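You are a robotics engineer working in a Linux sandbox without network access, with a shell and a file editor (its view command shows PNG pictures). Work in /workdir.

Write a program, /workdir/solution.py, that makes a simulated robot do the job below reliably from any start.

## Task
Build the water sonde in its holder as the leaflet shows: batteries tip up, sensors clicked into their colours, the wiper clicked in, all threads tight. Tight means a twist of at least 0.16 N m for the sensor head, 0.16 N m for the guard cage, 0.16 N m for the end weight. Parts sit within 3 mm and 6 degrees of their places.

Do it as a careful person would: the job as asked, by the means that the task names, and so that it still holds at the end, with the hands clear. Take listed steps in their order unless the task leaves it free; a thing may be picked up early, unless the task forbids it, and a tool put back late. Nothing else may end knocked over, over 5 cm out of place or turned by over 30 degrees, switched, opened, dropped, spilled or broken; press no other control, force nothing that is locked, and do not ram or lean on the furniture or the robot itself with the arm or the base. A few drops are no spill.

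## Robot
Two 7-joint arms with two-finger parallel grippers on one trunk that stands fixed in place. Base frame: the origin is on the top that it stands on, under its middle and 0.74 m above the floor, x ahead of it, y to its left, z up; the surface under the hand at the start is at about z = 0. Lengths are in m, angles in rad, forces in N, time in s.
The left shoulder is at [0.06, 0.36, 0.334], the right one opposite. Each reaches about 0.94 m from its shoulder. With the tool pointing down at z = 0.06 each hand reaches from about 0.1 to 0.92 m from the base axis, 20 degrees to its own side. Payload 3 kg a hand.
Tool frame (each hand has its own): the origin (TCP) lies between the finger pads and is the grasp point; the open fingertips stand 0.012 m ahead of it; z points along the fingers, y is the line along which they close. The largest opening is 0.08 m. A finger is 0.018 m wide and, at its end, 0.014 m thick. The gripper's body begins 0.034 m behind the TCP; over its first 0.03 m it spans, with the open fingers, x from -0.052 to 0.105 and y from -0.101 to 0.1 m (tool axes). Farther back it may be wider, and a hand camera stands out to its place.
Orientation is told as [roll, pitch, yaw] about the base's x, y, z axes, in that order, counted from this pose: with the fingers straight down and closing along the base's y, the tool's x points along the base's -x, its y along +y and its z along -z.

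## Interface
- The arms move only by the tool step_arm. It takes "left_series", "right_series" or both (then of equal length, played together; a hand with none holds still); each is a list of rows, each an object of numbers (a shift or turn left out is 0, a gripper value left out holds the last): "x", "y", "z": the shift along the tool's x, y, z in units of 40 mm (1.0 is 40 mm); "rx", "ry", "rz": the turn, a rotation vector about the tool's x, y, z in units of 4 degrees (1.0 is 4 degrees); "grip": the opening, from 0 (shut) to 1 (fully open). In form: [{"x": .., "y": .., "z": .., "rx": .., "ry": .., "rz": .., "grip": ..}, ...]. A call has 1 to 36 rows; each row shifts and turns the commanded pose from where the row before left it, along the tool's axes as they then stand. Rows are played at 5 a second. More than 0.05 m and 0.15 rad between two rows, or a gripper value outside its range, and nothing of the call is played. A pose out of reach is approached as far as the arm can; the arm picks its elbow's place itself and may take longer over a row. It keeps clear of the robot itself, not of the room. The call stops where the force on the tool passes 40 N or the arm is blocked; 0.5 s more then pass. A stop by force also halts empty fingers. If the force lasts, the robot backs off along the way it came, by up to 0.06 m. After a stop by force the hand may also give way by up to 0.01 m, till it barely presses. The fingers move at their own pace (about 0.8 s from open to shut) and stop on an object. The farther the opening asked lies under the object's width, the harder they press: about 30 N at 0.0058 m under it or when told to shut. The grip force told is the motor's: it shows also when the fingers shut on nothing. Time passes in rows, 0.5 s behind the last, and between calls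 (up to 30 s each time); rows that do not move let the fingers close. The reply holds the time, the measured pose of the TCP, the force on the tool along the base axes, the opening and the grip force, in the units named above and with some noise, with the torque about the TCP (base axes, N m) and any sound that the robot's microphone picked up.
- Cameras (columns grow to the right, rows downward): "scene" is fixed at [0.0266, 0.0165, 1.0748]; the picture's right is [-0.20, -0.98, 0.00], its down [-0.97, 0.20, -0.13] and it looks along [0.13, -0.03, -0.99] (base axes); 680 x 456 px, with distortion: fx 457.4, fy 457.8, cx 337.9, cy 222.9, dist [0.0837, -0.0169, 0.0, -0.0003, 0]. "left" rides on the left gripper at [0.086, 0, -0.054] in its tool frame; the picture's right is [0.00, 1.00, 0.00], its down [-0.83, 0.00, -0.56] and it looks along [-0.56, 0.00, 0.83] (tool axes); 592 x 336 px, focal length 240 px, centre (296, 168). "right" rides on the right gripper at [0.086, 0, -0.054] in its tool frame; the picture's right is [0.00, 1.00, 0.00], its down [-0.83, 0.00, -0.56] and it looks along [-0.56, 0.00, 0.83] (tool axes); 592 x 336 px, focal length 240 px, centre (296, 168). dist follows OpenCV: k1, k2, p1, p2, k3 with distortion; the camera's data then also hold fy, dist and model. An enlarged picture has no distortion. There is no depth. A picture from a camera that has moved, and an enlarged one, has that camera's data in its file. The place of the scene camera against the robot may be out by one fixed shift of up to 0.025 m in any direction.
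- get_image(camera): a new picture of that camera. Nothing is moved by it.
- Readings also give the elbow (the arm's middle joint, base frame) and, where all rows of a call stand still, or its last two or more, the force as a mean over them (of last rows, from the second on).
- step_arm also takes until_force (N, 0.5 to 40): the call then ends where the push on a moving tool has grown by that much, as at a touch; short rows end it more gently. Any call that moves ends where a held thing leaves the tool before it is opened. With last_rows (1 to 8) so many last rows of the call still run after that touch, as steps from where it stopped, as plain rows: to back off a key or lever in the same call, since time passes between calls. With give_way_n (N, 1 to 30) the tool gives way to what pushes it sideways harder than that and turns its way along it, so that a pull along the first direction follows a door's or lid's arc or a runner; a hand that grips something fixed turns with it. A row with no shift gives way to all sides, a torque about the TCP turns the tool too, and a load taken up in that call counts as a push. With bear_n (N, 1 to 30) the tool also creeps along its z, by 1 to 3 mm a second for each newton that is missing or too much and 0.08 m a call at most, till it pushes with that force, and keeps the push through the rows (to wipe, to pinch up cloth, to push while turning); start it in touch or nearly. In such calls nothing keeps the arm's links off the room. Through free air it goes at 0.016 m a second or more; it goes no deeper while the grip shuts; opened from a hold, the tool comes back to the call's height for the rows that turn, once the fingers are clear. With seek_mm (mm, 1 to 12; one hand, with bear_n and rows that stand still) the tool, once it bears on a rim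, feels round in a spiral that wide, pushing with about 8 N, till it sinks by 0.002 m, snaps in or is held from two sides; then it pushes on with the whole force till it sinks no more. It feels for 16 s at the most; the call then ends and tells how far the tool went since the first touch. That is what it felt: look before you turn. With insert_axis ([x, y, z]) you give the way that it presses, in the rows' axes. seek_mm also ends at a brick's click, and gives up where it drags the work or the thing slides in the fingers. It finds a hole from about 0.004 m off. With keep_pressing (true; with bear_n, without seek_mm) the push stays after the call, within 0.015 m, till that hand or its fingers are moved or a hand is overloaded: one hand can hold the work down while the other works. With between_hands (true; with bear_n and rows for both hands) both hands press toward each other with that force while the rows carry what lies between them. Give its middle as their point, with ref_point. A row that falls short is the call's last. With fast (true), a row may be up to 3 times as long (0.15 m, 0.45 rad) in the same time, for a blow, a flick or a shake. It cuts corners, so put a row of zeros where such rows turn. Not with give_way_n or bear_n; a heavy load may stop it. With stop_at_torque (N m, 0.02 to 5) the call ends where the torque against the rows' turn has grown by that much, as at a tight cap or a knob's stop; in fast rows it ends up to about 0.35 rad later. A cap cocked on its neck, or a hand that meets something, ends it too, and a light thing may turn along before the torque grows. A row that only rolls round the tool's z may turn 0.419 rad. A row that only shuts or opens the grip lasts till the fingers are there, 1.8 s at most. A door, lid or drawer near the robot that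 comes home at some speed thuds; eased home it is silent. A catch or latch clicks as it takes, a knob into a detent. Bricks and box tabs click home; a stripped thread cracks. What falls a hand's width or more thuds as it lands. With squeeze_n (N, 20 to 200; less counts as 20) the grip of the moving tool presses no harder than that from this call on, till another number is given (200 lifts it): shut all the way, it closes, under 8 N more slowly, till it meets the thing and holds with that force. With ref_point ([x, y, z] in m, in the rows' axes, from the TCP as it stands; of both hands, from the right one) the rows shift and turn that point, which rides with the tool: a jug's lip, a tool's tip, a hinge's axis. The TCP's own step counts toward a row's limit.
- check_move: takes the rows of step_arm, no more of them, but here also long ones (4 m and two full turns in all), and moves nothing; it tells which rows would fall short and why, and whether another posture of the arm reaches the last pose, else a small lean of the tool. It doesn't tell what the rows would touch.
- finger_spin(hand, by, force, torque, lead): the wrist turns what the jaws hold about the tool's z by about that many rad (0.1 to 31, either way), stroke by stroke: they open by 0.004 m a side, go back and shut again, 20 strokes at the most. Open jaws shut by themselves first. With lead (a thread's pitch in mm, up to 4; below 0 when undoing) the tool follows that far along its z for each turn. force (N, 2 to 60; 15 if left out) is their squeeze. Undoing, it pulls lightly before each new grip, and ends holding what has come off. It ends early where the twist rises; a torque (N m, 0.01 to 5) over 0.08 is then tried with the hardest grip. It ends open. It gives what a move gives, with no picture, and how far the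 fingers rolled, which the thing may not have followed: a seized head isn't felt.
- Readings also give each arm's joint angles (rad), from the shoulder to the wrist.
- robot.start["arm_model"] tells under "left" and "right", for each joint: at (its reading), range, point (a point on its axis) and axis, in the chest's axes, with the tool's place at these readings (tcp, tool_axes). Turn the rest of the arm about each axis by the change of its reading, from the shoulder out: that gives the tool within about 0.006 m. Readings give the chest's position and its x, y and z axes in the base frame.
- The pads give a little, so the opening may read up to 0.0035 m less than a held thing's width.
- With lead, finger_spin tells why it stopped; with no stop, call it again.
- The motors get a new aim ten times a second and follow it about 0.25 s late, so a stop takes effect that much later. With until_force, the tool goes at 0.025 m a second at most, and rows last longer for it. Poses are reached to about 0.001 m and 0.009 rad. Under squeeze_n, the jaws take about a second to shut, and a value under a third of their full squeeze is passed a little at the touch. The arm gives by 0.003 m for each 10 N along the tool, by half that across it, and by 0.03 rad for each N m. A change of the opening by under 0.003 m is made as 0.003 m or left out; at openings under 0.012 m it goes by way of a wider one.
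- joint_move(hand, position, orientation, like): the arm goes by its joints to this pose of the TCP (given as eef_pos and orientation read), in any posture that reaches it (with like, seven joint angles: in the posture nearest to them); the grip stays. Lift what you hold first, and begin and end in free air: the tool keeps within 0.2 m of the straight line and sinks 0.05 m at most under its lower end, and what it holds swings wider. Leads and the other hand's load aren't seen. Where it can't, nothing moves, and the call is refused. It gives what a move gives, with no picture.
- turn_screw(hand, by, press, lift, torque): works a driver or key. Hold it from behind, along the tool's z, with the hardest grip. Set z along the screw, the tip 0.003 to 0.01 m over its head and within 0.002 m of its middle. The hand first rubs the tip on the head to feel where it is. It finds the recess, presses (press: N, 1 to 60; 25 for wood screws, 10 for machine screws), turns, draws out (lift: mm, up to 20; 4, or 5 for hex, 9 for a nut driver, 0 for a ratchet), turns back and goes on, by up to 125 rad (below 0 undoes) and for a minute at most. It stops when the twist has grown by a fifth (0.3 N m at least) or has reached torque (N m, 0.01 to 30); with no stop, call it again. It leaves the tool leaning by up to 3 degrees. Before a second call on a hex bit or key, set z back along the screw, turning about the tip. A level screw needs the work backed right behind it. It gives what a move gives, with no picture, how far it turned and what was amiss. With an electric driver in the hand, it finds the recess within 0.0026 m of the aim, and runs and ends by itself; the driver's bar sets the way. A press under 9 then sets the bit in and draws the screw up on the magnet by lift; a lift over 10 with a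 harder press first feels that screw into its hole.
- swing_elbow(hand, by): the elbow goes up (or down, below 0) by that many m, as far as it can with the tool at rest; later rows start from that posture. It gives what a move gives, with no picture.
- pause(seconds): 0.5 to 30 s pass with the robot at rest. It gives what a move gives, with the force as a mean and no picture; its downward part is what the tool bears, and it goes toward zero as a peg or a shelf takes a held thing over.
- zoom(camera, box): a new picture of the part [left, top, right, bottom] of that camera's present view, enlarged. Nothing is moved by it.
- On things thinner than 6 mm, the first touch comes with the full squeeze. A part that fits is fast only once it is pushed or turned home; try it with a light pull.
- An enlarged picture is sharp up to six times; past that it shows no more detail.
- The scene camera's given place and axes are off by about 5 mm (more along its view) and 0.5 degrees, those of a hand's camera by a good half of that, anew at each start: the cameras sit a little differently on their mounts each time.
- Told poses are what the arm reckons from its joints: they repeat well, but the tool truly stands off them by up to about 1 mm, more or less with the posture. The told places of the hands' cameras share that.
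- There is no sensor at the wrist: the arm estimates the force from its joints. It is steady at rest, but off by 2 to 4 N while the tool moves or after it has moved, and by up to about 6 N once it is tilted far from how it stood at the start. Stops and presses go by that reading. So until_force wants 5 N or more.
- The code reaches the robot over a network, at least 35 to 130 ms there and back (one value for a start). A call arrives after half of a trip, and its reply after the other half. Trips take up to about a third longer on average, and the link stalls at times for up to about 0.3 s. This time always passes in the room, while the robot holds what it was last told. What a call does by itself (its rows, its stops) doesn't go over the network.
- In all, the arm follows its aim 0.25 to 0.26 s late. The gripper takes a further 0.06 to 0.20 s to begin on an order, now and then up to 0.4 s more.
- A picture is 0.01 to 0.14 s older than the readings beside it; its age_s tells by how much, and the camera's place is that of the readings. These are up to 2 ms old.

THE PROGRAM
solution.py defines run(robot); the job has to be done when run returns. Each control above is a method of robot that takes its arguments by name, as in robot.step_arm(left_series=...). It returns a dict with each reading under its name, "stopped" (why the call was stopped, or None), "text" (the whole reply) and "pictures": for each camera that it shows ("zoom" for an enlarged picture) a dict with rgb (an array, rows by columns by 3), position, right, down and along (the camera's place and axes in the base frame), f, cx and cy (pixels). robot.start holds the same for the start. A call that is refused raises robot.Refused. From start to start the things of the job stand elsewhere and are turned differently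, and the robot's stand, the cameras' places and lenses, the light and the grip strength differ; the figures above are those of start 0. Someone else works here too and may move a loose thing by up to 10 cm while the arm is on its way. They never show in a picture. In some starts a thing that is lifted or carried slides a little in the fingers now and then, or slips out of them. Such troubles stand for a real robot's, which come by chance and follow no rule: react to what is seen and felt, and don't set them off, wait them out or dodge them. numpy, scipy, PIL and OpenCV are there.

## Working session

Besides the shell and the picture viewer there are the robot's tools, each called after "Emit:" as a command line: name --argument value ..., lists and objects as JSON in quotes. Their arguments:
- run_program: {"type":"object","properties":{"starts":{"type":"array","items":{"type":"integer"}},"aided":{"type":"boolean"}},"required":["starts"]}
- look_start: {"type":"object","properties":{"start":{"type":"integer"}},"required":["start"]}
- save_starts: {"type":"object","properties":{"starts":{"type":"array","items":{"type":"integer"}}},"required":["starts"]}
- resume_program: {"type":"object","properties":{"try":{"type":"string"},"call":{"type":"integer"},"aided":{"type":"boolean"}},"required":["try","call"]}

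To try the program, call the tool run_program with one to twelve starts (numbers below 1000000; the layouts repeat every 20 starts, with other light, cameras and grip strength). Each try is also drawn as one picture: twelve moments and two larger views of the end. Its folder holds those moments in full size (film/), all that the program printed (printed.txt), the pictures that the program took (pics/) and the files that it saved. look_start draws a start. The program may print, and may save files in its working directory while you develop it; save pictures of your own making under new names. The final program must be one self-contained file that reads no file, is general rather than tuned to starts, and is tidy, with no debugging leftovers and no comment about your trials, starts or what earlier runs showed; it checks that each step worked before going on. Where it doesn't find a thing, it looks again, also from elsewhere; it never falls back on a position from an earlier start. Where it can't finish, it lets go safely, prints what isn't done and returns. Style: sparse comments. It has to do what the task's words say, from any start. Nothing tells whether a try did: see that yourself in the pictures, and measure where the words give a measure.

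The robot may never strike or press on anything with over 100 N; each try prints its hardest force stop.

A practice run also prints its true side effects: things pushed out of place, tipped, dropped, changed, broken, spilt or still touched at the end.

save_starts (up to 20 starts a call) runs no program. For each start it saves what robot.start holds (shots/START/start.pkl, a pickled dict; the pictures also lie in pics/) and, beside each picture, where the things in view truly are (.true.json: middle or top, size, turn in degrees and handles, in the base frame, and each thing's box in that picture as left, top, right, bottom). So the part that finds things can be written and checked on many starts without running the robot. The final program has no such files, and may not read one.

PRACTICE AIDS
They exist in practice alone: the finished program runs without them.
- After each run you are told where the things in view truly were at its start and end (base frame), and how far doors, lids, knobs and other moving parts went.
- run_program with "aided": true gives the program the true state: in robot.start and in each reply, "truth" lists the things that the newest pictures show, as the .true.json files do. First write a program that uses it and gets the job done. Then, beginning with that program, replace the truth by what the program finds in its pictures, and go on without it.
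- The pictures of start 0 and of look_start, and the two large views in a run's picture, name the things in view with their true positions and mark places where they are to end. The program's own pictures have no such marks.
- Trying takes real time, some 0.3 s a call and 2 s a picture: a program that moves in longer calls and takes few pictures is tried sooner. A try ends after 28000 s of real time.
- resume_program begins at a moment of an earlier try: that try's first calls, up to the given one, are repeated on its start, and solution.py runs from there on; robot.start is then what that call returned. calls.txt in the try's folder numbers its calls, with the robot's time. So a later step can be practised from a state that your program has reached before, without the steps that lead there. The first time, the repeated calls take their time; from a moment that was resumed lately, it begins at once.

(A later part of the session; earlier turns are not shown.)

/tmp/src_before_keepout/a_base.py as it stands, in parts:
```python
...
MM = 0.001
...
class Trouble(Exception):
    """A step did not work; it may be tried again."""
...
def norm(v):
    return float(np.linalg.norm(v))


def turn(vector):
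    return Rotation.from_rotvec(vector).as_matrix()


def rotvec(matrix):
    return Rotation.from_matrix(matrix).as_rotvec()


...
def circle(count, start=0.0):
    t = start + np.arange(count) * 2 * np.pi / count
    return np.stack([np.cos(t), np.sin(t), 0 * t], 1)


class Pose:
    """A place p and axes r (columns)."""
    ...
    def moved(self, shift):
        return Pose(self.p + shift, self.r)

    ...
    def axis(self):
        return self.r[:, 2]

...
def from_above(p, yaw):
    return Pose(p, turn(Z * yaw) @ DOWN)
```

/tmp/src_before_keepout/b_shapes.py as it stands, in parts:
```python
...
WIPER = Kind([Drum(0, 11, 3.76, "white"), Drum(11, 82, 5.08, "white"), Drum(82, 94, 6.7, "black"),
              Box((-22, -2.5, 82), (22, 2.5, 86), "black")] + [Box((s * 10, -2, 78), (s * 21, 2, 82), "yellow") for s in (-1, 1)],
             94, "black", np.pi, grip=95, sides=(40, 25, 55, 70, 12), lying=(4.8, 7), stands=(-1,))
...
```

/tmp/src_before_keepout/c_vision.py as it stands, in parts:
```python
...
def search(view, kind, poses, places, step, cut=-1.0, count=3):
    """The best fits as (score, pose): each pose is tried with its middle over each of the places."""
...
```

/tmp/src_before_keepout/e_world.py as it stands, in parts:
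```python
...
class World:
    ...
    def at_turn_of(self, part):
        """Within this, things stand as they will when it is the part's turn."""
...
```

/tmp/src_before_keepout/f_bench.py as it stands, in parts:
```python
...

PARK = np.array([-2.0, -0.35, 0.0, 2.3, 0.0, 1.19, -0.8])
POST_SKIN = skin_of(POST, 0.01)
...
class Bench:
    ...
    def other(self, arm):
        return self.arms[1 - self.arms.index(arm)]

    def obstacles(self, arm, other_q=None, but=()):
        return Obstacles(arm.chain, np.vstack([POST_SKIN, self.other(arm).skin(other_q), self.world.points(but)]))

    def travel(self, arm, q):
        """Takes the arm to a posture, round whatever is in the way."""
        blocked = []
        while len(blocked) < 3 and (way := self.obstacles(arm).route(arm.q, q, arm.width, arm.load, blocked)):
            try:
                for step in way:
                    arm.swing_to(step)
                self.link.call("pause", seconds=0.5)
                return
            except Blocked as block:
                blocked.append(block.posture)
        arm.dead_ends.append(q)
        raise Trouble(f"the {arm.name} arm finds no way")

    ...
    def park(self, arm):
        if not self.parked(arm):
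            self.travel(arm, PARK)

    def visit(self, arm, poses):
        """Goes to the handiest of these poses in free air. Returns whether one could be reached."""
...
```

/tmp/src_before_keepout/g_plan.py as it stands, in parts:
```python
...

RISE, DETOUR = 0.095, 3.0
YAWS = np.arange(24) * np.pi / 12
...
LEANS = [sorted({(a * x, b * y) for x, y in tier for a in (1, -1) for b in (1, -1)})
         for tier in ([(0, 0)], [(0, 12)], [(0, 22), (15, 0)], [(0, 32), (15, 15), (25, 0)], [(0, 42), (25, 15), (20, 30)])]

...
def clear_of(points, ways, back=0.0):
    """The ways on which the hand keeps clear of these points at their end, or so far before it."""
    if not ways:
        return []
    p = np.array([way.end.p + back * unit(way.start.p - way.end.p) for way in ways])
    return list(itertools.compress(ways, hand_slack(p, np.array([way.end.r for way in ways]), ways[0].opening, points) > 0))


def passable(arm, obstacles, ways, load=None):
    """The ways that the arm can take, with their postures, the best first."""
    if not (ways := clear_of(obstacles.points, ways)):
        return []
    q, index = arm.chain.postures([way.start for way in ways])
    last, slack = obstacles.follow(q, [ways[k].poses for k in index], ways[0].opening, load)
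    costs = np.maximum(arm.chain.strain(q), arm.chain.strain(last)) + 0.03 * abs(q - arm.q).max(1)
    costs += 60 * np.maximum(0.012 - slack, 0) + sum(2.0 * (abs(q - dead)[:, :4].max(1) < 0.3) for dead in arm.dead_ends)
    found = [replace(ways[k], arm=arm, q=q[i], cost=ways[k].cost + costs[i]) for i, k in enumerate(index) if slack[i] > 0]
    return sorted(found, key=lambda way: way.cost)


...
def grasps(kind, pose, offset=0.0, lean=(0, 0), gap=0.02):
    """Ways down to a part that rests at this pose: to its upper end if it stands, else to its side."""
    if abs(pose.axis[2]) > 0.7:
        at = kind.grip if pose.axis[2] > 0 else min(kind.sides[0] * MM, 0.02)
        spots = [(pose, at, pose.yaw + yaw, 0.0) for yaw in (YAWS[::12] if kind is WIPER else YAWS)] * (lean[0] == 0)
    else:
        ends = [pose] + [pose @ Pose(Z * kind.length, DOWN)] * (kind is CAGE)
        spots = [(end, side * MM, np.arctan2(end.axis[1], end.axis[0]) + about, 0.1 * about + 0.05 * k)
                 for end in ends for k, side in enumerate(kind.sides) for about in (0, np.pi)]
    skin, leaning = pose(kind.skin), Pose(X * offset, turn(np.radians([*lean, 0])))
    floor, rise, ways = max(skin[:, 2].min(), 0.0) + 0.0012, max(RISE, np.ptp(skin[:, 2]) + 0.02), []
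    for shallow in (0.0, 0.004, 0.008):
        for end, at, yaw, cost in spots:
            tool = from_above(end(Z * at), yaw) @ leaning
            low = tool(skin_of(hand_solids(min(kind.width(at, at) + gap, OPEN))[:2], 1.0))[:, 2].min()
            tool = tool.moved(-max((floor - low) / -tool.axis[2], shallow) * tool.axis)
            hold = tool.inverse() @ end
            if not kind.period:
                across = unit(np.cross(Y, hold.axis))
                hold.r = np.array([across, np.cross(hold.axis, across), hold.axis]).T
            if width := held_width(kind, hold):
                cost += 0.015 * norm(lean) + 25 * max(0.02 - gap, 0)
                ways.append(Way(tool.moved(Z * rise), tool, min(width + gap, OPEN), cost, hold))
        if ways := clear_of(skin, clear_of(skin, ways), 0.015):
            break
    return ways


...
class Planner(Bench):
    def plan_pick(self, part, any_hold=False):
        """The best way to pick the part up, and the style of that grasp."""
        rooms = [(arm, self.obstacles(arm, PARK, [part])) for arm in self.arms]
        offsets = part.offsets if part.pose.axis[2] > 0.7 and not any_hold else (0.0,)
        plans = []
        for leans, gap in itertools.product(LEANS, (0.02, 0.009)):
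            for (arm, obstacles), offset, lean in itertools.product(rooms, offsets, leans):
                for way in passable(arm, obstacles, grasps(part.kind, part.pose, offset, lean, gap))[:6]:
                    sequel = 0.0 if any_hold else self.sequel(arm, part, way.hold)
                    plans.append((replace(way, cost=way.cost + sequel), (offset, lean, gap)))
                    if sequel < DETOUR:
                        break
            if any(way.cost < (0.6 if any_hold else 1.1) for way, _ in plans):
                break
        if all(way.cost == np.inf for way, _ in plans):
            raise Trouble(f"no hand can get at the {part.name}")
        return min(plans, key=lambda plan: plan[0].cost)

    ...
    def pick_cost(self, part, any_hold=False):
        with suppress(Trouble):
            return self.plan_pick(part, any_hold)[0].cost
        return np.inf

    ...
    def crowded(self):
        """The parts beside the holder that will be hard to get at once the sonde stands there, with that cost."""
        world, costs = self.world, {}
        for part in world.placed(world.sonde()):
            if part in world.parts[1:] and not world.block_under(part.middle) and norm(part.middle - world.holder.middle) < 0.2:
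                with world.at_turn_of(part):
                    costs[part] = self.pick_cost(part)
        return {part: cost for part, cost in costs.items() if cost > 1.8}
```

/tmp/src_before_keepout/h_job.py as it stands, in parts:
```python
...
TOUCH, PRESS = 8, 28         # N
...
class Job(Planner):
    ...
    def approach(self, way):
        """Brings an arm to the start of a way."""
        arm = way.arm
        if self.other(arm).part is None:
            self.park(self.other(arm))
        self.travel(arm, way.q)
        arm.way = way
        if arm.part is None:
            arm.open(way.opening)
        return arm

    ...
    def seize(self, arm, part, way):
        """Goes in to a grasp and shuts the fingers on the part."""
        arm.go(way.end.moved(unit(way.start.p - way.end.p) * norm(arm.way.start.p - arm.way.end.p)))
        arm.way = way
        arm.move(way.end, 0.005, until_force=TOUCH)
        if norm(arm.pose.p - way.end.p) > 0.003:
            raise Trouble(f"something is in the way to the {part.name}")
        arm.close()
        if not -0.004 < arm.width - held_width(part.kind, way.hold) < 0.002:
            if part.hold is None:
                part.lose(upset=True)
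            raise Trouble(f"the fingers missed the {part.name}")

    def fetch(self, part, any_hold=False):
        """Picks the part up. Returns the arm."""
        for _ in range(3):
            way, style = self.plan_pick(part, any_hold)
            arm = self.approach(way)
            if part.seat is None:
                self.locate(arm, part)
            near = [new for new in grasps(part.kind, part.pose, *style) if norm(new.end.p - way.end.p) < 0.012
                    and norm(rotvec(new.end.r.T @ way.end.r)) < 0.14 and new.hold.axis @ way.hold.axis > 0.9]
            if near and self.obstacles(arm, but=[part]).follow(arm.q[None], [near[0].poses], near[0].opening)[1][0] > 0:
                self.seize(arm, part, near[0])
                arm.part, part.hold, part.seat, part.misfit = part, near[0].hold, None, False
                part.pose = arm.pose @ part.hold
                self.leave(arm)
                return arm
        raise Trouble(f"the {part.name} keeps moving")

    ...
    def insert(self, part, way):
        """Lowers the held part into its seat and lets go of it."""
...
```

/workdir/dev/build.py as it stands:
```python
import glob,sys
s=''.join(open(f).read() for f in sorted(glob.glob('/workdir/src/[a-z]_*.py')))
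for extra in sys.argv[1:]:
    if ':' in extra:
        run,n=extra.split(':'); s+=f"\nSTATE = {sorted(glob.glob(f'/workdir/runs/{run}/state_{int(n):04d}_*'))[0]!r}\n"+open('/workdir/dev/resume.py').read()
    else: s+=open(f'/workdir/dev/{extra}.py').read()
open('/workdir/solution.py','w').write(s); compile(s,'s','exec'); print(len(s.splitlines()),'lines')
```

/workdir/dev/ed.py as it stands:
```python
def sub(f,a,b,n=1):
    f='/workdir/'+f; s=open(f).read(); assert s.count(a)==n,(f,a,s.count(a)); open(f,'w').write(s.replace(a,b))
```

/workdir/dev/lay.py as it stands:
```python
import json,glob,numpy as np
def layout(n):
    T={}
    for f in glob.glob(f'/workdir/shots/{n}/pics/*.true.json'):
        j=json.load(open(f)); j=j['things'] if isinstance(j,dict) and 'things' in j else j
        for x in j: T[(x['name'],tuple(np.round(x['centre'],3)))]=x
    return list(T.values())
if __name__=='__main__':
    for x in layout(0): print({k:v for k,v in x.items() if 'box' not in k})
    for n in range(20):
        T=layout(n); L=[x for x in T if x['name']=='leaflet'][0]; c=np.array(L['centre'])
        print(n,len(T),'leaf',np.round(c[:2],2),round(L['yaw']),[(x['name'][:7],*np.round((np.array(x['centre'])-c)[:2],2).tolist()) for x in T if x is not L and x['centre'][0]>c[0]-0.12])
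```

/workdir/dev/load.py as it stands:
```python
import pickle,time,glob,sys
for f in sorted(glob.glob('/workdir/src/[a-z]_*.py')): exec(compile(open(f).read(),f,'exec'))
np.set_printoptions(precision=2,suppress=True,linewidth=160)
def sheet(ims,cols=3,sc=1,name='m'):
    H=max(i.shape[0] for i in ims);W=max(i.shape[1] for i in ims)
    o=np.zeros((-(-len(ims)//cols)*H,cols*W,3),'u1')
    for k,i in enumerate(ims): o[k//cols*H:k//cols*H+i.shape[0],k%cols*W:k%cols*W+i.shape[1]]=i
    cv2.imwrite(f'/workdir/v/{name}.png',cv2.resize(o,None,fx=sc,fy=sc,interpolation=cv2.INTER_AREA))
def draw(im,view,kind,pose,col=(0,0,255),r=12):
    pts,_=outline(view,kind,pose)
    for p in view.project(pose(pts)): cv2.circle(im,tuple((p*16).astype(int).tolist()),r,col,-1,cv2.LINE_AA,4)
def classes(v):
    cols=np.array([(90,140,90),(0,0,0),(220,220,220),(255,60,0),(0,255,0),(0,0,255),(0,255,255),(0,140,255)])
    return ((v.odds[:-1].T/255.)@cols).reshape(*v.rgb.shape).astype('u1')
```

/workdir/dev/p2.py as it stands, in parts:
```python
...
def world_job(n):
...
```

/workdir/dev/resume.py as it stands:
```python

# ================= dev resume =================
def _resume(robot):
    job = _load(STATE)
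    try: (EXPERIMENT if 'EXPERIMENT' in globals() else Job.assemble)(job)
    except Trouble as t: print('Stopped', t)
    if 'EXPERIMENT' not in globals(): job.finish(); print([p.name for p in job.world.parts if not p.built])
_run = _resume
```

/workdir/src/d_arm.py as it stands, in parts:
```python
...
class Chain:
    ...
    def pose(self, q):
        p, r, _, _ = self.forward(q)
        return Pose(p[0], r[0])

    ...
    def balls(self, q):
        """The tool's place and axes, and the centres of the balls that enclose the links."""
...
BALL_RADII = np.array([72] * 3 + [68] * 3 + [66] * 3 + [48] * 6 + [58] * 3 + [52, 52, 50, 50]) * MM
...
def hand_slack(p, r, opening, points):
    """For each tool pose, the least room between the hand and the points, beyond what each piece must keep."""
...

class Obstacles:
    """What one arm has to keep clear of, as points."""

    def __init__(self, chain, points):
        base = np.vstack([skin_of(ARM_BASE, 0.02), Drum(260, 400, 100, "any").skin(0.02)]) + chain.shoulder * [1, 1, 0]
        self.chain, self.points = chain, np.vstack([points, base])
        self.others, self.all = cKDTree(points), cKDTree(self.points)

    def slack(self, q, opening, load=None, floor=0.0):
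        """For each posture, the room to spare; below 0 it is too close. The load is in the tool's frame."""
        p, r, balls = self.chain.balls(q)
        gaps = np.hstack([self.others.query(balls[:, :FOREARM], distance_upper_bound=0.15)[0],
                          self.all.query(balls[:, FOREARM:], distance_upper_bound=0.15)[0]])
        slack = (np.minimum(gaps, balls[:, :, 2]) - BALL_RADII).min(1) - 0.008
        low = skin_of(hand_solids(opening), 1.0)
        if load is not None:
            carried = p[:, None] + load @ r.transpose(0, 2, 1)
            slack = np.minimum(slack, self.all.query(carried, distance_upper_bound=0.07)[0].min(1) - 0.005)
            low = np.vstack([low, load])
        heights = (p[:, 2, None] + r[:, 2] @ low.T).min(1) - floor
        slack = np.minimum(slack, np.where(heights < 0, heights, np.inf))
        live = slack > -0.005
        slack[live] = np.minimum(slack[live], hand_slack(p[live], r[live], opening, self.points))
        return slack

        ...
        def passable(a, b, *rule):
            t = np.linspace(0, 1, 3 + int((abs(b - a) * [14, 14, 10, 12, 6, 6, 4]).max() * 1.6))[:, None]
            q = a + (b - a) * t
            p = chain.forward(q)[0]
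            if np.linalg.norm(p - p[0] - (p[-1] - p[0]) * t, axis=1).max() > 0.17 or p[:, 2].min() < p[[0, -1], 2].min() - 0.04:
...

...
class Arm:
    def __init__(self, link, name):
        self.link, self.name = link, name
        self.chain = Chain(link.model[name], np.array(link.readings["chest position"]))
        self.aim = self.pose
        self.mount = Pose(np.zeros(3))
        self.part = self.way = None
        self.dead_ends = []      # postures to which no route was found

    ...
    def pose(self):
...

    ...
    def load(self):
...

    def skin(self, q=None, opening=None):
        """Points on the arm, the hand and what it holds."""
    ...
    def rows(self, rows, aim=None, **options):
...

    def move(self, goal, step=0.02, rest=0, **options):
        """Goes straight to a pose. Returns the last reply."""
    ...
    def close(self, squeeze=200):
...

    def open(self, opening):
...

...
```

```bash
cd /workdir && cp /tmp/src_before_keepout/d_arm.py src/ && python3 - <<'E'
import sys; sys.path.insert(0,'dev')
from ed import sub
sub('src/d_arm.py','''class Obstacles:
''','''def foot_slack(p, r, opening, shoulder):
    """For each tool pose, the room beyond what the robot itself keeps between a hand and the foot of either arm."""
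    finger = opening / 2 / MM + 7
    spots = np.array([(0, finger, 0), (0, -finger, 0), (86, 0, -54), (0, 50, -83), (0, 0, -83), (0, -50, -83)]) * MM
    x, y, z = np.moveaxis(p[:, None] + spots @ r.transpose(0, 2, 1), 2, 0)
    keep = np.repeat([0.1215, 0.169], 3) - 0.17 * np.maximum(0.052 - z, 0) - np.maximum(z - 0.16, 0)
    return (np.hypot(x - shoulder[0], abs(y) - abs(shoulder[1])) - keep).min(1)


class Obstacles:
''')
sub('src/d_arm.py','''        slack = (np.minimum(gaps, balls[:, :, 2]) - BALL_RADII).min(1) - 0.008
''','''        slack = (np.minimum(gaps, balls[:, :, 2]) - BALL_RADII).min(1) - 0.008
        slack = np.minimum(slack, foot_slack(p, r, opening, self.chain.shoulder))
''')
sub('src/d_arm.py','''        self.dead_ends = []      # postures to which no route was found''','''        self.dead_ends = []      # postures that led nowhere, and how far round them each joint is to stay''')
sub('src/f_bench.py','arm.dead_ends.append(q)','arm.dead_ends.append((q, [0.3] * 4 + [np.inf] * 3))')
sub('src/f_bench.py','PARK = np.array([-2.0, -0.35, 0.0, 2.3, 0.0, 1.19, -0.8])','PARK = np.array([-2.1, -0.35, 0.0, 2.05, 0.0, 1.44, -0.8])')
sub('src/g_plan.py','sum(2.0 * (abs(q - dead)[:, :4].max(1) < 0.3) for dead in arm.dead_ends)','sum(2.0 * (abs(q - dead) < reach).all(1) for dead, reach in arm.dead_ends)')
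sub('src/g_plan.py','''    floor, rise, ways = max(skin[:, 2].min(), 0.0) + 0.0012, max(RISE, np.ptp(skin[:, 2]) + 0.02), []
    for shallow in (0.0, 0.004, 0.008):
''','''    floor, rise, clear = max(skin[:, 2].min(), 0.0) + 0.0012, max(RISE, np.ptp(skin[:, 2]) + 0.02), []
    for shallow in (0.0, 0.004, 0.008):
        ways = []
''')
sub('src/g_plan.py','''                cost += 0.015 * norm(lean) + 25 * max(0.02 - gap, 0)
''','''                cost += 0.015 * norm(lean) + 25 * max(0.02 - gap, 0) + 50 * shallow * bool(clear)
''')
sub('src/g_plan.py','''        if ways := clear_of(skin, clear_of(skin, ways), 0.015):
            break
    return ways
''','''        clear += clear_of(skin, clear_of(skin, ways), 0.015)
        if clear and norm(lean) < 30:
            break
    return clear
''')
sub('src/g_plan.py','''                    costs[part] = self.pick_cost(part)
''','''                    costs[part] = self.pick_cost(part)
                    for side in circle(4) * 0.004 if 0.8 < costs[part] <= CROWDED else ():
                        pose, part.pose = part.pose, part.pose.moved(side)
                        costs[part], part.pose = max(costs[part], self.pick_cost(part)), pose
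''')
sub('src/g_plan.py','if cost > 1.8}','if cost > CROWDED}')
sub('src/g_plan.py','RISE, DETOUR = 0.095, 3.0','RISE = 0.095\nCROWDED, DETOUR = 1.8, 3.0   # costs of a hard grasp, and of one after which the part has to be put down again')
sub('src/h_job.py','''        if norm(arm.pose.p - way.end.p) > 0.003:
            raise Trouble(f"something is in the way to the {part.name}")
        arm.close()
''','''        if norm(arm.pose.p - way.end.p) > 0.003:
            arm.dead_ends.append((start, 0.12))
            raise Trouble(f"something is in the way to the {part.name}")
        arm.close()
''')
sub('src/h_job.py','''        arm.way = way
        arm.move(way.end, 0.005, until_force=TOUCH)
''','''        arm.way, start = way, arm.q
        arm.move(way.end, 0.005, until_force=TOUCH)
''')
sub('src/h_job.py','''            near = [new for new in grasps(part.kind, part.pose, *style) if norm(new.end.p - way.end.p) < 0.012
                    and norm(rotvec(new.end.r.T @ way.end.r)) < 0.14 and new.hold.axis @ way.hold.axis > 0.9]
''','''            near = [new for new in grasps(part.kind, part.pose, *style) if norm(new.end.p - way.end.p) < 0.012
                    and norm(rotvec(new.end.r.T @ way.end.r)) < 0.14 and new.hold.axis @ way.hold.axis > 0.9]
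            near.sort(key=lambda new: norm(new.hold.p - way.hold.p))
''')
E
for r in 0 6 1 9; do cp runs/029_start$r/world.pkl worlds/$r.pkl; done; (python3 dev/p2.py 0 1 & python3 dev/p2.py 6 9; wait)
```

```text
6 {} bat:l0.2/0.0 dry:r0.2/0.0 bat:r0.9/0.5 bat:r0.5/0.5 bat:r0.6/0.6 !!bat:r0.6/0.6 battery: no hand can get at the battery sim 114s cpu 16
0 {'guard cage': inf} MOVE guard cage(0, 0)[ 0.42 -0.45] bat:r1.8(0, -32)/0.4 dry:r0.0/0.0 bat:r0.5/0.5 bat:r0.5/0.5 bat:r0.5/0.5 bat:r0.9/0.9 sen:r0.9/0.0 r5.3 red:l0.6/-0.1 yel:l0.2/-0.0 gre:l-0.0/-0.1 whi:l0.2/0.1 !!whi:l0.2/0.1 wiper: no hand can get at the wiper sim 274s cpu 21
1 {} bat:r0.2/0.0 dry:r0.0/0.0 bat:r0.5/0.5 bat:r0.5/0.5 bat:r0.6/0.5 bat:r0.9/0.9 sen:l0.2/0.0 l5.3 red:l0.5/-0.2 yel:l0.2/-0.1 gre:l0.1/0.1 whi:l0.2/0.1 wip:r1.2(0, 12)>z0.22,0.7/0.4 gua:l0.5>z0.30,0.3/0.0 r5.3 end:r0.6/0.5 r5.3 sim 398s cpu 18
9 {} bat:l0.2/0.0 dry:r0.2/0.0 bat:r0.5/0.5 bat:l0.6/0.5 bat:l0.5/0.5 bat:r0.6/0.5 sen:r0.0/0.0 r5.3 red:r0.3/-0.2 yel:r0.2/-0.1 gre:l0.1/-0.1 whi:l0.2/0.1 wip:l3.8(0, 32)REST[0.55 0.45]l0.5>z0.22,0.5/0.5 gua:l0.8(-15, 0)>z0.21,0.3/0.0 r5.3 end:l0.9(0, -12)/0.6 l5.3 sim 442s cpu 25
```

```bash
cd /workdir && cat > dev/p4.py <<'E'
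# where do the grasps of one part fail
src=open('dev/p2.py').read().split("if __name__")[0]; exec(src)
n,name=int(sys.argv[1]),sys.argv[2]
F,J=world_job(n)
for t in J.world.things: print(t.name, np.round(t.middle*1e3), end='; ')
print()
for part in [p for p in J.world.parts if p.name==name][-1 if len(sys.argv)<4 else int(sys.argv[3]):][:1]:
  with J.world.at_turn_of(part):
    print(part.middle, part.pose.axis)
    for arm in J.arms:
        ob=J.obstacles(arm,PARK,[part])
        for leans in LEANS:
          for lean in leans:
           for gap in (.02,.009):
            W=grasps(part.kind,part.pose,0.0,lean,gap)
            if not W: continue
            p=np.array([w.end.p for w in W]); r=np.array([w.end.r for w in W])
            fs=foot_slack(p,r,W[0].opening,arm.chain.shoulder); hs=hand_slack(p,r,W[0].opening,ob.points)
            k=np.minimum(fs,hs).argmax()
            P=passable(arm,ob,W)
            if min(fs[k],hs[k])>-.002 or P: print(arm.name,lean,gap,len(W),'foot %.1f hand %.1f'%(fs[k]*1e3,hs[k]*1e3),np.round(W[k].end.p*1e3),len(P),P and round(P[0].cost,2))
E
python3 dev/p4.py 6 battery 3; python3 dev/p4.py 0 wiper
```

```text
leaflet [586.  19. 132.]; holder [330.   0.  10.]; block [312. 217.  11.]; block [ 393. -232.   14.]; sensor head [175. -38.  29.]; battery housing [437. 156.  37.]; guard cage [436.  37.  29.]; end weight [423. -75.  10.]; drying capsule [315. 173.  36.]; red sensor [ 346. -209.   32.]; yellow sensor [ 413. -219.   36.]; green sensor [ 370. -247.   40.]; white sensor [ 395. -180.   44.]; battery [107. 189.  25.]; battery [293. 108.  25.]; battery [224.  25.  25.]; battery [170. 329.  25.]; wiper [ 212. -188.    6.]; 
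[0.17 0.33 0.03] [0. 0. 1.]
leaflet [538. -32. 132.]; holder [280.  -0.  10.]; block [ 350. -214.   14.]; block [268. 296.  11.]; sensor head [126. 122.  29.]; battery housing [113. 221.  37.]; guard cage [136.  20.  29.]; end weight [359. 117.  10.]; drying capsule [268. 250.  36.]; red sensor [ 345. -163.   32.]; yellow sensor [ 374. -227.   36.]; green sensor [ 324. -204.   40.]; white sensor [ 395. -191.   44.]; battery [374.  38.  25.]; battery [452. 224.  25.]; battery [427. -25.  25.]; battery [226. 197.  25.]; wiper [ 200. -374.    6.]; 
[ 0.2  -0.37  0.01] [0.67 0.74 0.02]
left (0, 42) 0.02 9 foot -0.1 hand 15.2 [ 212. -361.   16.] 0 []
left (0, 42) 0.009 9 foot -0.1 hand 15.2 [ 212. -361.   16.] 0 []
right (0, 42) 0.02 9 foot 0.0 hand 15.2 [ 212. -361.   16.] 0 []
right (0, 42) 0.009 9 foot 0.0 hand 15.2 [ 212. -361.   16.] 0 []
```

```bash
cd /workdir && cat > dev/x_check2.py <<'E'

import re
def EXPERIMENT(job):
    robot = job.link.robot
    L, R = job.arms
    rng = np.random.default_rng(1); data = []
    def check(arm, goals):
        a = arm.pose; rows = []
        for g in goals:
            row = np.append((g.p - a.p) @ a.r / 0.04, np.degrees(rotvec(a.r.T @ g.r)) / 4); a = g
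            rows.append(dict(zip(("x", "y", "z", "rx", "ry", "rz"), row.tolist())))
        c = robot.check_move(**{arm.name + '_series': rows}).get(arm.name + ' hand would fall short')
        if not c: return None
        m = re.search(r'\(row (\d+): (.*?); short by ([\d.]+)', c)
        return (int(m[1]), m[2], float(m[3])) if m else (0, c, 0)
    for arm, azs, count in ((R, (-100, -20), 130), (L, (-90, 60), 90)):
        job.park(job.other(arm))
        for k, yaw0 in enumerate((0, np.pi / 2, np.pi, -np.pi / 2)):
            job.visit(arm, [from_above([0.4, 0.2, 0.3], yaw0 + a) for a in (0, .3, -.3)])
            for opening in (0.034, 0.075):
                arm.open(opening)
                for _ in range(count // 2):
                    az = np.radians(rng.uniform(*azs)); d = circle(1, az)[0]; z = rng.choice([0.015, 0.03, 0.05, 0.08, 0.11, 0.15])
                    lean = np.radians(rng.uniform(0, 65)); la = az + rng.uniform(-1, 1)
                    r = turn(np.cross(Z, circle(1, la)[0]) * lean) @ from_above(0 * Z, yaw0 + rng.uniform(-.8, .8)).r
                    rr = np.append(0.33, np.linspace(0.255, 0.085, 35))
                    pose = Pose(L.chain.shoulder * [1, 1, 0] + Z * z, r)
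                    c = check(arm, [pose.moved(d * t + 0.06 * Z * (t > 0.3)) for t in rr])
                    data.append((arm.name, opening, az, z, r, c, rr))
    pickle.dump(data, open('keep.pkl', 'wb'))
E
python3 dev/build.py hooks x_check2 029_start6:232; python3 - <<'E'
import sys; sys.path.insert(0,'/workdir/dev')
from lay import *
for n in range(20):
    out=[]
    for x in layout(n):
        c=np.array(x['centre']); r=np.hypot(c[0]-.06,abs(c[1])-.36); rp=np.hypot(c[0],c[1])
        if r<.19: out.append(f"{x['name'][:9]} {r*1e3:.0f}")
        if rp<.16: out.append(f"POST {x['name'][:9]} {rp*1e3:.0f}")
    print(n,out)
E
```

```text
2075 lines
0 ['battery h 149', 'wiper 141', 'POST guard cag 135']
1 ['guard cag 175']
2 ['sensor he 177', 'POST end weigh 117']
3 ['green bat 183', 'oxygen se 183']
4 []
5 ['green bat 169']
6 ['green bat 115', 'green bat 181']
7 ['end weigh 153']
8 ['POST wiper 148', 'guard cag 176']
9 ['wiper 162']
10 ['acidity s 189', 'oxygen se 188']
11 ['acidity s 164', 'oxygen se 188']
12 []
13 ['green bat 151', 'POST green bat 159', 'acidity s 185', 'oxygen se 157']
14 []
15 []
16 []
17 ['POST guard cag 154']
18 []
19 ['green bat 124']
```

Emit:
resume_program --try "029_start6" --call 232

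```text
start 6: the program ran to its end; ended at 544 s after 918 calls; force stops 0; side effects: none; picture: runs/032_start6/film.png
truly, at the start (base frame, m): battery housing middle [0.439, 0.156, 0.037], turned -44.0 degrees; green battery middle [0.226, 0.023, 0.025], turned 81.0 degrees; green battery middle [0.17, 0.327, 0.025], turned 172.0 degrees; green battery middle [0.294, 0.107, 0.025], turned 131.0 degrees; green battery middle [0.109, 0.186, 0.025], turned 100.0 degrees; drying capsule middle [0.318, 0.172, 0.036], turned -82.0 degrees; sensor head middle [0.177, -0.04, 0.029], turned 56.0 degrees; acidity sensor middle [0.347, -0.21, 0.032], turned -59.0 degrees; conductivity sensor middle [0.418, -0.22, 0.036], turned -59.0 degrees; oxygen sensor middle [0.37, -0.248, 0.04], turned -59.0 degrees; turbidity sensor middle [0.395, -0.181, 0.044], turned -59.0 degrees; wiper middle [0.215, -0.19, 0.006], turned -47.0 degrees; guard cage middle [0.439, 0.036, 0.029], turned -53.0 degrees; end weight middle [0.424, -0.077, 0.01], turned 106.0 degrees; leaflet middle [0.637, 0.011, 0.133], turned -91.0 degrees; sample bottle middle [0.71, -0.42, 0.068], turned -107.0 degrees
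truly, at the end (base frame, m): battery housing middle [0.331, 0.0, 0.045], turned -90.0 degrees; green battery middle [0.315, 0.0, 0.073], turned -125.0 degrees; green battery middle [0.17, 0.327, 0.025], turned 172.0 degrees; green battery middle [0.346, 0.0, 0.073], turned 162.0 degrees; green battery middle [0.33, -0.016, 0.073], turned 40.0 degrees; drying capsule middle [0.331, 0.0, 0.079], turned -67.0 degrees; sensor head middle [0.177, -0.04, 0.029], turned 56.0 degrees; acidity sensor middle [0.347, -0.21, 0.032], turned -59.0 degrees; conductivity sensor middle [0.418, -0.22, 0.036], turned -59.0 degrees; oxygen sensor middle [0.37, -0.248, 0.04], turned -59.0 degrees; turbidity sensor middle [0.395, -0.181, 0.044], turned -59.0 degrees; wiper middle [0.215, -0.19, 0.006], turned -47.0 degrees; guard cage middle [0.439, 0.036, 0.029], turned -53.0 degrees; end weight middle [0.424, -0.077, 0.01], turned 106.0 degrees; cell block middle [0.312, 0.216, 0.012], turned -82.0 degrees; leaflet middle [0.637, 0.011, 0.133], turned -91.0 degrees
```

```bash
cd /workdir && cat > dev/k1.py <<'E'
import pickle,numpy as np,collections,re
from scipy.optimize import least_squares
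D=pickle.load(open('runs/032_start6/keep.pkl','rb'))
print(collections.Counter((d[0],None if d[5] is None else re.sub(r'[\d.]+','#',d[5][1])[:90]) for d in D))
S=[(a,o,az,z,r,rr[c[0]-1]+c[2],c[1]) for a,o,az,z,r,c,rr in D if c and c[0]>2 and c[1].endswith('body')]
print(len(S))
O=np.array([s[1] for s in S])*1e3;AZ=np.array([s[2] for s in S]);ZZ=np.array([s[3] for s in S])*1e3;R=np.array([s[4] for s in S]);RR=np.array([s[5] for s in S])*1e3
P=np.stack([RR*np.cos(AZ),RR*np.sin(AZ),ZZ],1)
def parts(x):
    fy,fz,fr,by,bz,br,cx,cz,cr,wz,wr,z0,z1,bx,fk,x0=x
    f=O/2*fk+fy; o=0*O
    sp=[(np.stack([o,s*f,o+fz],1),fr) for s in (1,-1)]+[(np.stack([o+bx,o+t*by,o+bz],1),br) for t in np.linspace(-1,1,9)]+[(np.stack([o+cx,o,o+cz],1),cr),(np.stack([o,o,o+wz],1),wr)]
    out=[]
    for c,rad in sp:
        w=P+np.einsum('nij,nj->ni',R,c); out.append(np.sqrt((w[:,0]-x0)**2+w[:,1]**2+(w[:,2]-np.clip(w[:,2],z0,z1))**2)-rad)
    return np.array(out)
x0=np.array([7,0,120.5,60,-70,160,86,-54,119,-150,150,52,150,0,1,0.])
r=least_squares(lambda x:parts(x).min(0),x0,loss='soft_l1',f_scale=1.5)
print(dict(zip('fy,fz,fr,by,bz,br,cx,cz,cr,wz,wr,z0,z1,bx,fk,x0'.split(','),r.x.round(1))))
e=parts(r.x); print(np.percentile(e.min(0),[0,2,10,25,50,75,90,98,100]).round(1)); print(collections.Counter(e.argmin(0)))
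for k in np.argsort(-abs(e.min(0)))[:14]: print(S[k][0],O[k],np.degrees(AZ[k]).round(),ZZ[k],RR[k].round(),e[:,k].argmin(),e[:,k].min().round(1))
E
python3 dev/k1.py
```

```text
Counter({('right', "the arm would meet the robot's body"): 437, ('left', "the arm would meet the robot's body"): 236, ('left', 'joint # at its end (# is at the shoulder)'): 76, ('right', 'the arm would meet the other arm'): 56, ('left', 'joint #, # at its end (# is at the shoulder)'): 47, ('right', 'joint #, # at its end (# is at the shoulder)'): 12, ('right', 'joint # at its end (# is at the shoulder)'): 10, ('right', 'the arm is stretched'): 5, ('left', 'joint #, #, # at its end (# is at the shoulder)'): 1})
541
{'fy': np.float64(11.2), 'fz': np.float64(0.5), 'fr': np.float64(119.0), 'by': np.float64(80.1), 'bz': np.float64(-52.4), 'br': np.float64(128.4), 'cx': np.float64(90.2), 'cz': np.float64(-62.8), 'cr': np.float64(122.9), 'wz': np.float64(-67.4), 'wr': np.float64(161.5), 'z0': np.float64(60.8), 'z1': np.float64(117.9), 'bx': np.float64(-0.3), 'fk': np.float64(0.9), 'x0': np.float64(0.7)}
[-2.030e+01 -1.270e+01 -5.600e+00 -2.000e+00  1.000e-01  1.900e+00
  3.600e+00  5.890e+01  1.066e+02]
Counter({np.int64(0): 125, np.int64(1): 121, np.int64(2): 94, np.int64(10): 72, np.int64(11): 67, np.int64(12): 62})
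left 34.0 41.0 110.0 255.0 12 106.6
left 34.0 13.0 110.0 244.0 12 99.8
left 34.0 52.0 110.0 238.0 12 96.4
left 34.0 4.0 150.0 221.0 12 93.8
left 34.0 4.0 110.0 222.0 12 85.0
left 75.0 7.0 150.0 206.0 12 81.3
left 75.0 0.0 150.0 245.0 2 78.1
left 34.0 36.0 80.0 242.0 10 76.8
left 75.0 53.0 80.0 248.0 10 73.7
right 34.0 -76.0 110.0 225.0 10 64.8
left 34.0 -5.0 150.0 225.0 11 59.7
left 75.0 11.0 30.0 201.0 12 58.7
left 75.0 -43.0 150.0 175.0 12 57.0
left 34.0 40.0 30.0 206.0 12 50.8
```

```bash
cd /workdir && cat >> dev/k1.py <<'E'
print('----')
keep=(e.min(0)<12)
O,P,R,ZZ,RR,AZ=O[keep],P[keep],R[keep],ZZ[keep],RR[keep],AZ[keep]
names='fy,fz,fr,by,bz,br,cx,cz,cr,wz,wr,z0,z1,d1,z2,d2,fk,x0,x1,my,mz,mr'.split(',')
def parts(x):
    fy,fz,fr,by,bz,br,cx,cz,cr,wz,wr,z0,z1,d1,z2,d2,fk,x0,x1,my,mz,mr=x
    f=O/2*fk+fy; o=0*O
    sp=[(np.stack([o,s*f,o+fz],1),fr) for s in (1,-1)]+[(np.stack([o,o+t*by,o+bz],1),br) for t in (1,-1)]+[(np.stack([o+cx,o,o+cz],1),cr),(np.stack([o,o,o+wz],1),wr)]+[(np.stack([o,o+t*my,o+mz],1),mr) for t in (1,-1)]
    out=[]
    for c,rad in sp:
        w=P+np.einsum('nij,nj->ni',R,c)
        for cc,d in (([x0,0,z0],0),([x1,0,z1],d1),([0,0,z2],d2)): out.append(np.linalg.norm(w-cc,axis=1)-rad-d)
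    return np.array(out)
best=None;rng=np.random.default_rng(0)
for k in range(12):
    x0=np.array([11,0,120,80,-52,129,90,-62,123,-67,161,60,120,0,200,-20,1,0,0,40,-55,140.])+rng.normal(size=22)*4*(np.arange(22)!=16)*(k>0)
    r=least_squares(lambda x:parts(x).min(0),x0,loss='soft_l1',f_scale=1.)
    if best is None or r.cost<best.cost: best=r
r=best
print({n:float(v) for n,v in zip(names,r.x.round(1))})
e=parts(r.x); print(np.percentile(e.min(0),[0,2,10,25,50,75,90,98,100]).round(1)); print(np.bincount(e.argmin(0),minlength=24).reshape(-1,3))
E
python3 dev/k1.py | sed -n '/----/,$p'
```

```text
----
{'fy': 10.3, 'fz': 1.9, 'fr': 120.3, 'by': 79.5, 'bz': -53.5, 'br': 131.2, 'cx': 91.7, 'cz': -63.2, 'cr': 124.1, 'wz': -68.9, 'wr': 162.7, 'z0': 62.0, 'z1': 113.5, 'd1': -1.2, 'z2': 170.9, 'd2': -27.8, 'fk': 0.9, 'x0': -1.2, 'x1': 0.2, 'my': 41.1, 'mz': -53.3, 'mr': 137.4}
[-19.2 -11.6  -5.8  -1.7   0.    1.9   3.4   4.8   9. ]
[[52 76  0]
 [60 58  1]
 [12 54  1]
 [13 76  1]
 [ 5 55  0]
 [12 34  0]
 [ 0  0  0]
 [ 0  0  0]]
```

```bash
cd /workdir && python3 - <<'E'
import sys; sys.path.insert(0,'dev')
from ed import sub
s=open('src/d_arm.py').read()
a=s.index('    finger = opening / 2 / MM + 7'); b=s.index('class Obstacles:')
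s=s[:a]+'''    finger = opening / 2 / MM + 8
    spots = np.array([(0, finger, 0), (0, -finger, 0), (0, 80, -53), (0, -80, -53), (0, 0, -68), (91, 0, -63)]) * MM
    x, y, z = np.moveaxis(p[:, None] + spots @ r.transpose(0, 2, 1), 2, 0)
    apart = np.linalg.norm([x - shoulder[0], abs(y) - abs(shoulder[1]), z - np.clip(z, 0.061, 0.118)], axis=0)
    return (apart - np.array([121.5, 121.5, 131, 131, 163, 124.5]) * MM).min(1)


'''+s[b:]
open('src/d_arm.py','w').write(s)
sub('src/g_plan.py','''[(0, 42), (25, 15), (20, 30)])]''','''[(0, 42), (25, 15), (20, 30)],
                      [(0, 52), (15, 42), (32, 32), (35, 0)])]''')
sub('src/g_plan.py','''        offsets = part.offsets if part.pose.axis[2] > 0.7 and not any_hold else (0.0,)
        plans = []
        for leans, gap in itertools.product(LEANS, (0.02, 0.009)):
            for (arm, obstacles), offset, lean in itertools.product(rooms, offsets, leans):
''','''        offsets = part.offsets if part.pose.axis[2] > 0.7 and not any_hold else (0.0,)
        plans = []
        for leans, gap in itertools.product(LEANS, (0.02, 0.009)):
            styles = list(itertools.product(offsets, leans))
            styles += [(-0.007 * np.sign(y), (x, y)) for x, y in leans if abs(y) > 40 and abs(part.pose.axis[2]) > 0.7]
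            for (arm, obstacles), (offset, lean) in itertools.product(rooms, styles):
''')
sub('dev/p4.py','W=grasps(part.kind,part.pose,0.0,lean,gap)','W=grasps(part.kind,part.pose,-0.007*np.sign(lean[1])*(abs(lean[1])>40 and abs(part.pose.axis[2])>.7),lean,gap)')
E
python3 dev/p4.py 6 battery 3 | tail -n +2; python3 dev/p4.py 0 wiper | tail -n +2
```

```text
[0.17 0.33 0.03] [0. 0. 1.]
left (0, -42) 0.02 48 foot -1.5 hand 14.1 [179. 329.  51.] 0 []
left (0, -42) 0.009 48 foot -1.1 hand 14.1 [179. 329.  51.] 0 []
right (0, -42) 0.02 48 foot -1.5 hand 14.1 [179. 329.  51.] 0 []
right (0, -42) 0.009 48 foot -1.1 hand 14.1 [179. 329.  51.] 0 []
[ 0.2  -0.37  0.01] [0.67 0.74 0.02]
left (0, 32) 0.02 15 foot -0.3 hand 8.7 [ 210. -363.   16.] 0 []
left (0, 32) 0.009 15 foot -0.3 hand 8.7 [ 210. -363.   16.] 0 []
left (0, 42) 0.02 9 foot 9.6 hand 15.2 [ 212. -361.   16.] 12 1.17
left (0, 42) 0.009 9 foot 9.6 hand 15.2 [ 212. -361.   16.] 12 1.45
left (0, 52) 0.02 3 foot 19.3 hand 20.2 [ 214. -359.   16.] 0 []
left (0, 52) 0.009 3 foot 19.3 hand 20.2 [ 214. -359.   16.] 0 []
right (0, 32) 0.02 15 foot -0.2 hand 8.7 [ 210. -363.   16.] 0 []
right (0, 32) 0.009 15 foot -0.2 hand 8.7 [ 210. -363.   16.] 0 []
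right (0, 42) 0.02 9 foot 9.7 hand 15.2 [ 212. -361.   16.] 0 []
right (0, 42) 0.009 9 foot 9.7 hand 15.2 [ 212. -361.   16.] 0 []
right (0, 52) 0.02 3 foot 19.4 hand 20.2 [ 214. -359.   16.] 0 []
right (0, 52) 0.009 3 foot 19.4 hand 20.2 [ 214. -359.   16.] 0 []
```

```bash
cd /workdir && python3 - <<'E'
import sys; sys.path.insert(0,'dev')
from ed import sub
sub('src/g_plan.py','[(0, 52), (15, 42), (32, 32), (35, 0)]','[(0, 58), (15, 42), (32, 32), (35, 0)]')
sub('src/g_plan.py','''        spots = [(pose, at, pose.yaw + yaw, 0.0) for yaw in (YAWS[::12] if kind is WIPER else YAWS)] * (lean[0] == 0)
''','''        count = 2 if kind is WIPER else 24 if norm(lean) < 40 else 48
        spots = [(pose, at, pose.yaw + 2 * np.pi * k / count, 0.0) for k in range(count)] * (lean[0] == 0)
''')
E
python3 dev/p4.py 6 battery 3 | tail -n +2; (python3 dev/p2.py 0 2 4 5 & python3 dev/p2.py 6 8 13 9; wait)
```

```text
[0.17 0.33 0.03] [0. 0. 1.]
left (0, -42) 0.02 96 foot -1.5 hand 14.1 [179. 329.  51.] 0 []
left (0, -42) 0.009 96 foot -1.1 hand 14.1 [179. 329.  51.] 0 []
left (0, 58) 0.02 48 foot 2.5 hand 10.3 [176. 327.  48.] 0 []
left (0, 58) 0.009 48 foot 1.5 hand 10.3 [176. 327.  48.] 0 []
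right (0, -42) 0.02 96 foot -1.5 hand 14.1 [179. 329.  51.] 0 []
right (0, -42) 0.009 96 foot -1.1 hand 14.1 [179. 329.  51.] 0 []
right (0, 58) 0.02 48 foot 2.4 hand 10.3 [176. 327.  48.] 4 1.79
right (0, 58) 0.009 48 foot 1.5 hand 10.3 [176. 327.  48.] 4 2.12
0 {'guard cage': inf} MOVE guard cage(0, 0)[ 0.42 -0.45] bat:r1.2(0, -12)/0.1 dry:r0.0/0.0 bat:r0.5/0.5 bat:r0.5/0.5 bat:r0.5/0.5 bat:r0.9/0.9 sen:r0.9/0.0 r5.3 red:l0.6/-0.1 yel:l0.2/-0.0 gre:l-0.0/-0.1 whi:l0.2/0.1 wip:l4.1(0, 42)REST[0.41 0.44]l1.1>z0.22,0.5/0.5 gua:r0.9>z0.22,0.6/0.0 l5.3 end:l0.7/0.5 l5.3 sim 432s cpu 32
6 {} bat:l0.2/0.0 dry:r0.2/0.0 bat:r0.8/0.5 bat:r0.5/0.5 bat:r0.6/0.6 bat:r4.7(0, 58)REST[ 0.49 -0.45]r0.9/0.9 sen:l0.2/0.0 l5.3 red:l0.5/-0.2 yel:l0.2/-0.1 gre:l0.3/0.3 whi:l0.2/0.2 wip:l0.5>z0.22,0.5/0.5 gua:r1.3(15, 0)>z0.30,0.3/0.0 l5.3 end:r0.9/0.6 r5.3 sim 426s cpu 55
8 {'wiper': 1.8} MOVE wiper(0, 0)[ 0.45 -0.46] bat:r0.1/0.0 dry:r0.0/0.0 bat:r0.5/0.5 bat:r0.5/0.5 bat:r0.7/0.5 bat:l1.4(0, 22)/0.9 sen:r0.2/0.0 r5.3 red:l0.6/-0.1 yel:l0.2/-0.0 gre:l0.0/-0.1 whi:l0.2/0.1 wip:r0.6>z0.22,0.5/0.4 gua:l0.6>z0.30,0.3/0.0 r5.3 end:l0.7/0.6 l5.3 sim 453s cpu 46
2 {'end weight': 1.9} bat:r0.2/0.0 dry:r0.0/0.0 bat:r0.5/0.5 bat:r0.5/0.5 bat:r0.7/0.5 bat:r1.4/0.9 sen:r0.3/0.0 r5.3 red:l0.8/0.2 yel:l0.5/0.3 gre:l-0.0/-0.0 whi:l0.3/0.2 wip:l1.2>z0.21,0.6/0.5 gua:r0.9>z0.30,0.3/0.1 l5.3 end:r1.7(0, 42)/0.6 r5.3 sim 395s cpu 120
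4 {} bat:r0.4/0.2 dry:l0.2/0.0 bat:l0.5/0.5 bat:l0.5/0.5 bat:l0.5/0.5 bat:r1.2/0.8 sen:l0.8/0.0 l5.3 red:l0.9(0, 22)/-0.1 yel:r0.5(0, 12)/-0.0 gre:r1.1(0, -12)/0.1 whi:l0.5(0, -12)/0.2 wip:r0.6>z0.22,0.5/0.5 gua:l0.8>z0.30,0.3/0.1 r5.3 end:l0.7/0.5 l5.3 sim 448s cpu 39
5 {} bat:r0.2/0.0 dry:l0.2/0.1 bat:l2.2(0, -42)/0.8 bat:r0.6/0.5 bat:l0.8/0.7 bat:r0.6/0.6 sen:r0.1/0.0 r5.3 red:r0.4/-0.1 yel:l0.3/0.0 gre:r0.1/0.0 whi:r0.2/0.2 wip:r0.5>z0.22,0.5/0.5 gua:l0.6>z0.21,0.3/0.0 r5.3 end:l0.7/0.5 l5.3 sim 464s cpu 28
13 {} bat:l0.2/0.0 dry:r0.3/0.2 bat:r0.6/0.6 bat:l0.6/0.5 bat:r2.0(0, -12)/1.3 bat:r1.4/0.8 sen:r0.2/0.2 r5.3 red:l0.6/-0.2 yel:l0.4/0.1 gre:l0.8(0, -12)/0.1 whi:l0.2/0.1 wip:r1.3(0, 12)>z0.22,0.3/0.5 gua:l0.5>z0.30,0.2/0.0 r5.3 end:l1.1(0, -22)/0.6 l5.3 sim 454s cpu 127
9 {} bat:l0.2/0.0 dry:r0.2/0.0 bat:r0.5/0.5 bat:l0.6/0.5 bat:l0.5/0.5 bat:r0.6/0.5 sen:r0.0/0.0 r5.3 red:r0.3/-0.2 yel:r0.2/-0.1 gre:l0.1/-0.1 whi:l0.2/0.1 wip:l3.7REST[0.56 0.44]l0.6>z0.22,0.5/0.5 gua:l0.8(-15, 0)>z0.21,0.3/0.0 r5.3 end:l0.9(0, -12)/0.6 l5.3 sim 450s cpu 28
```

```bash
cd /workdir && python3 dev/build.py hooks
```

```text
2039 lines
```

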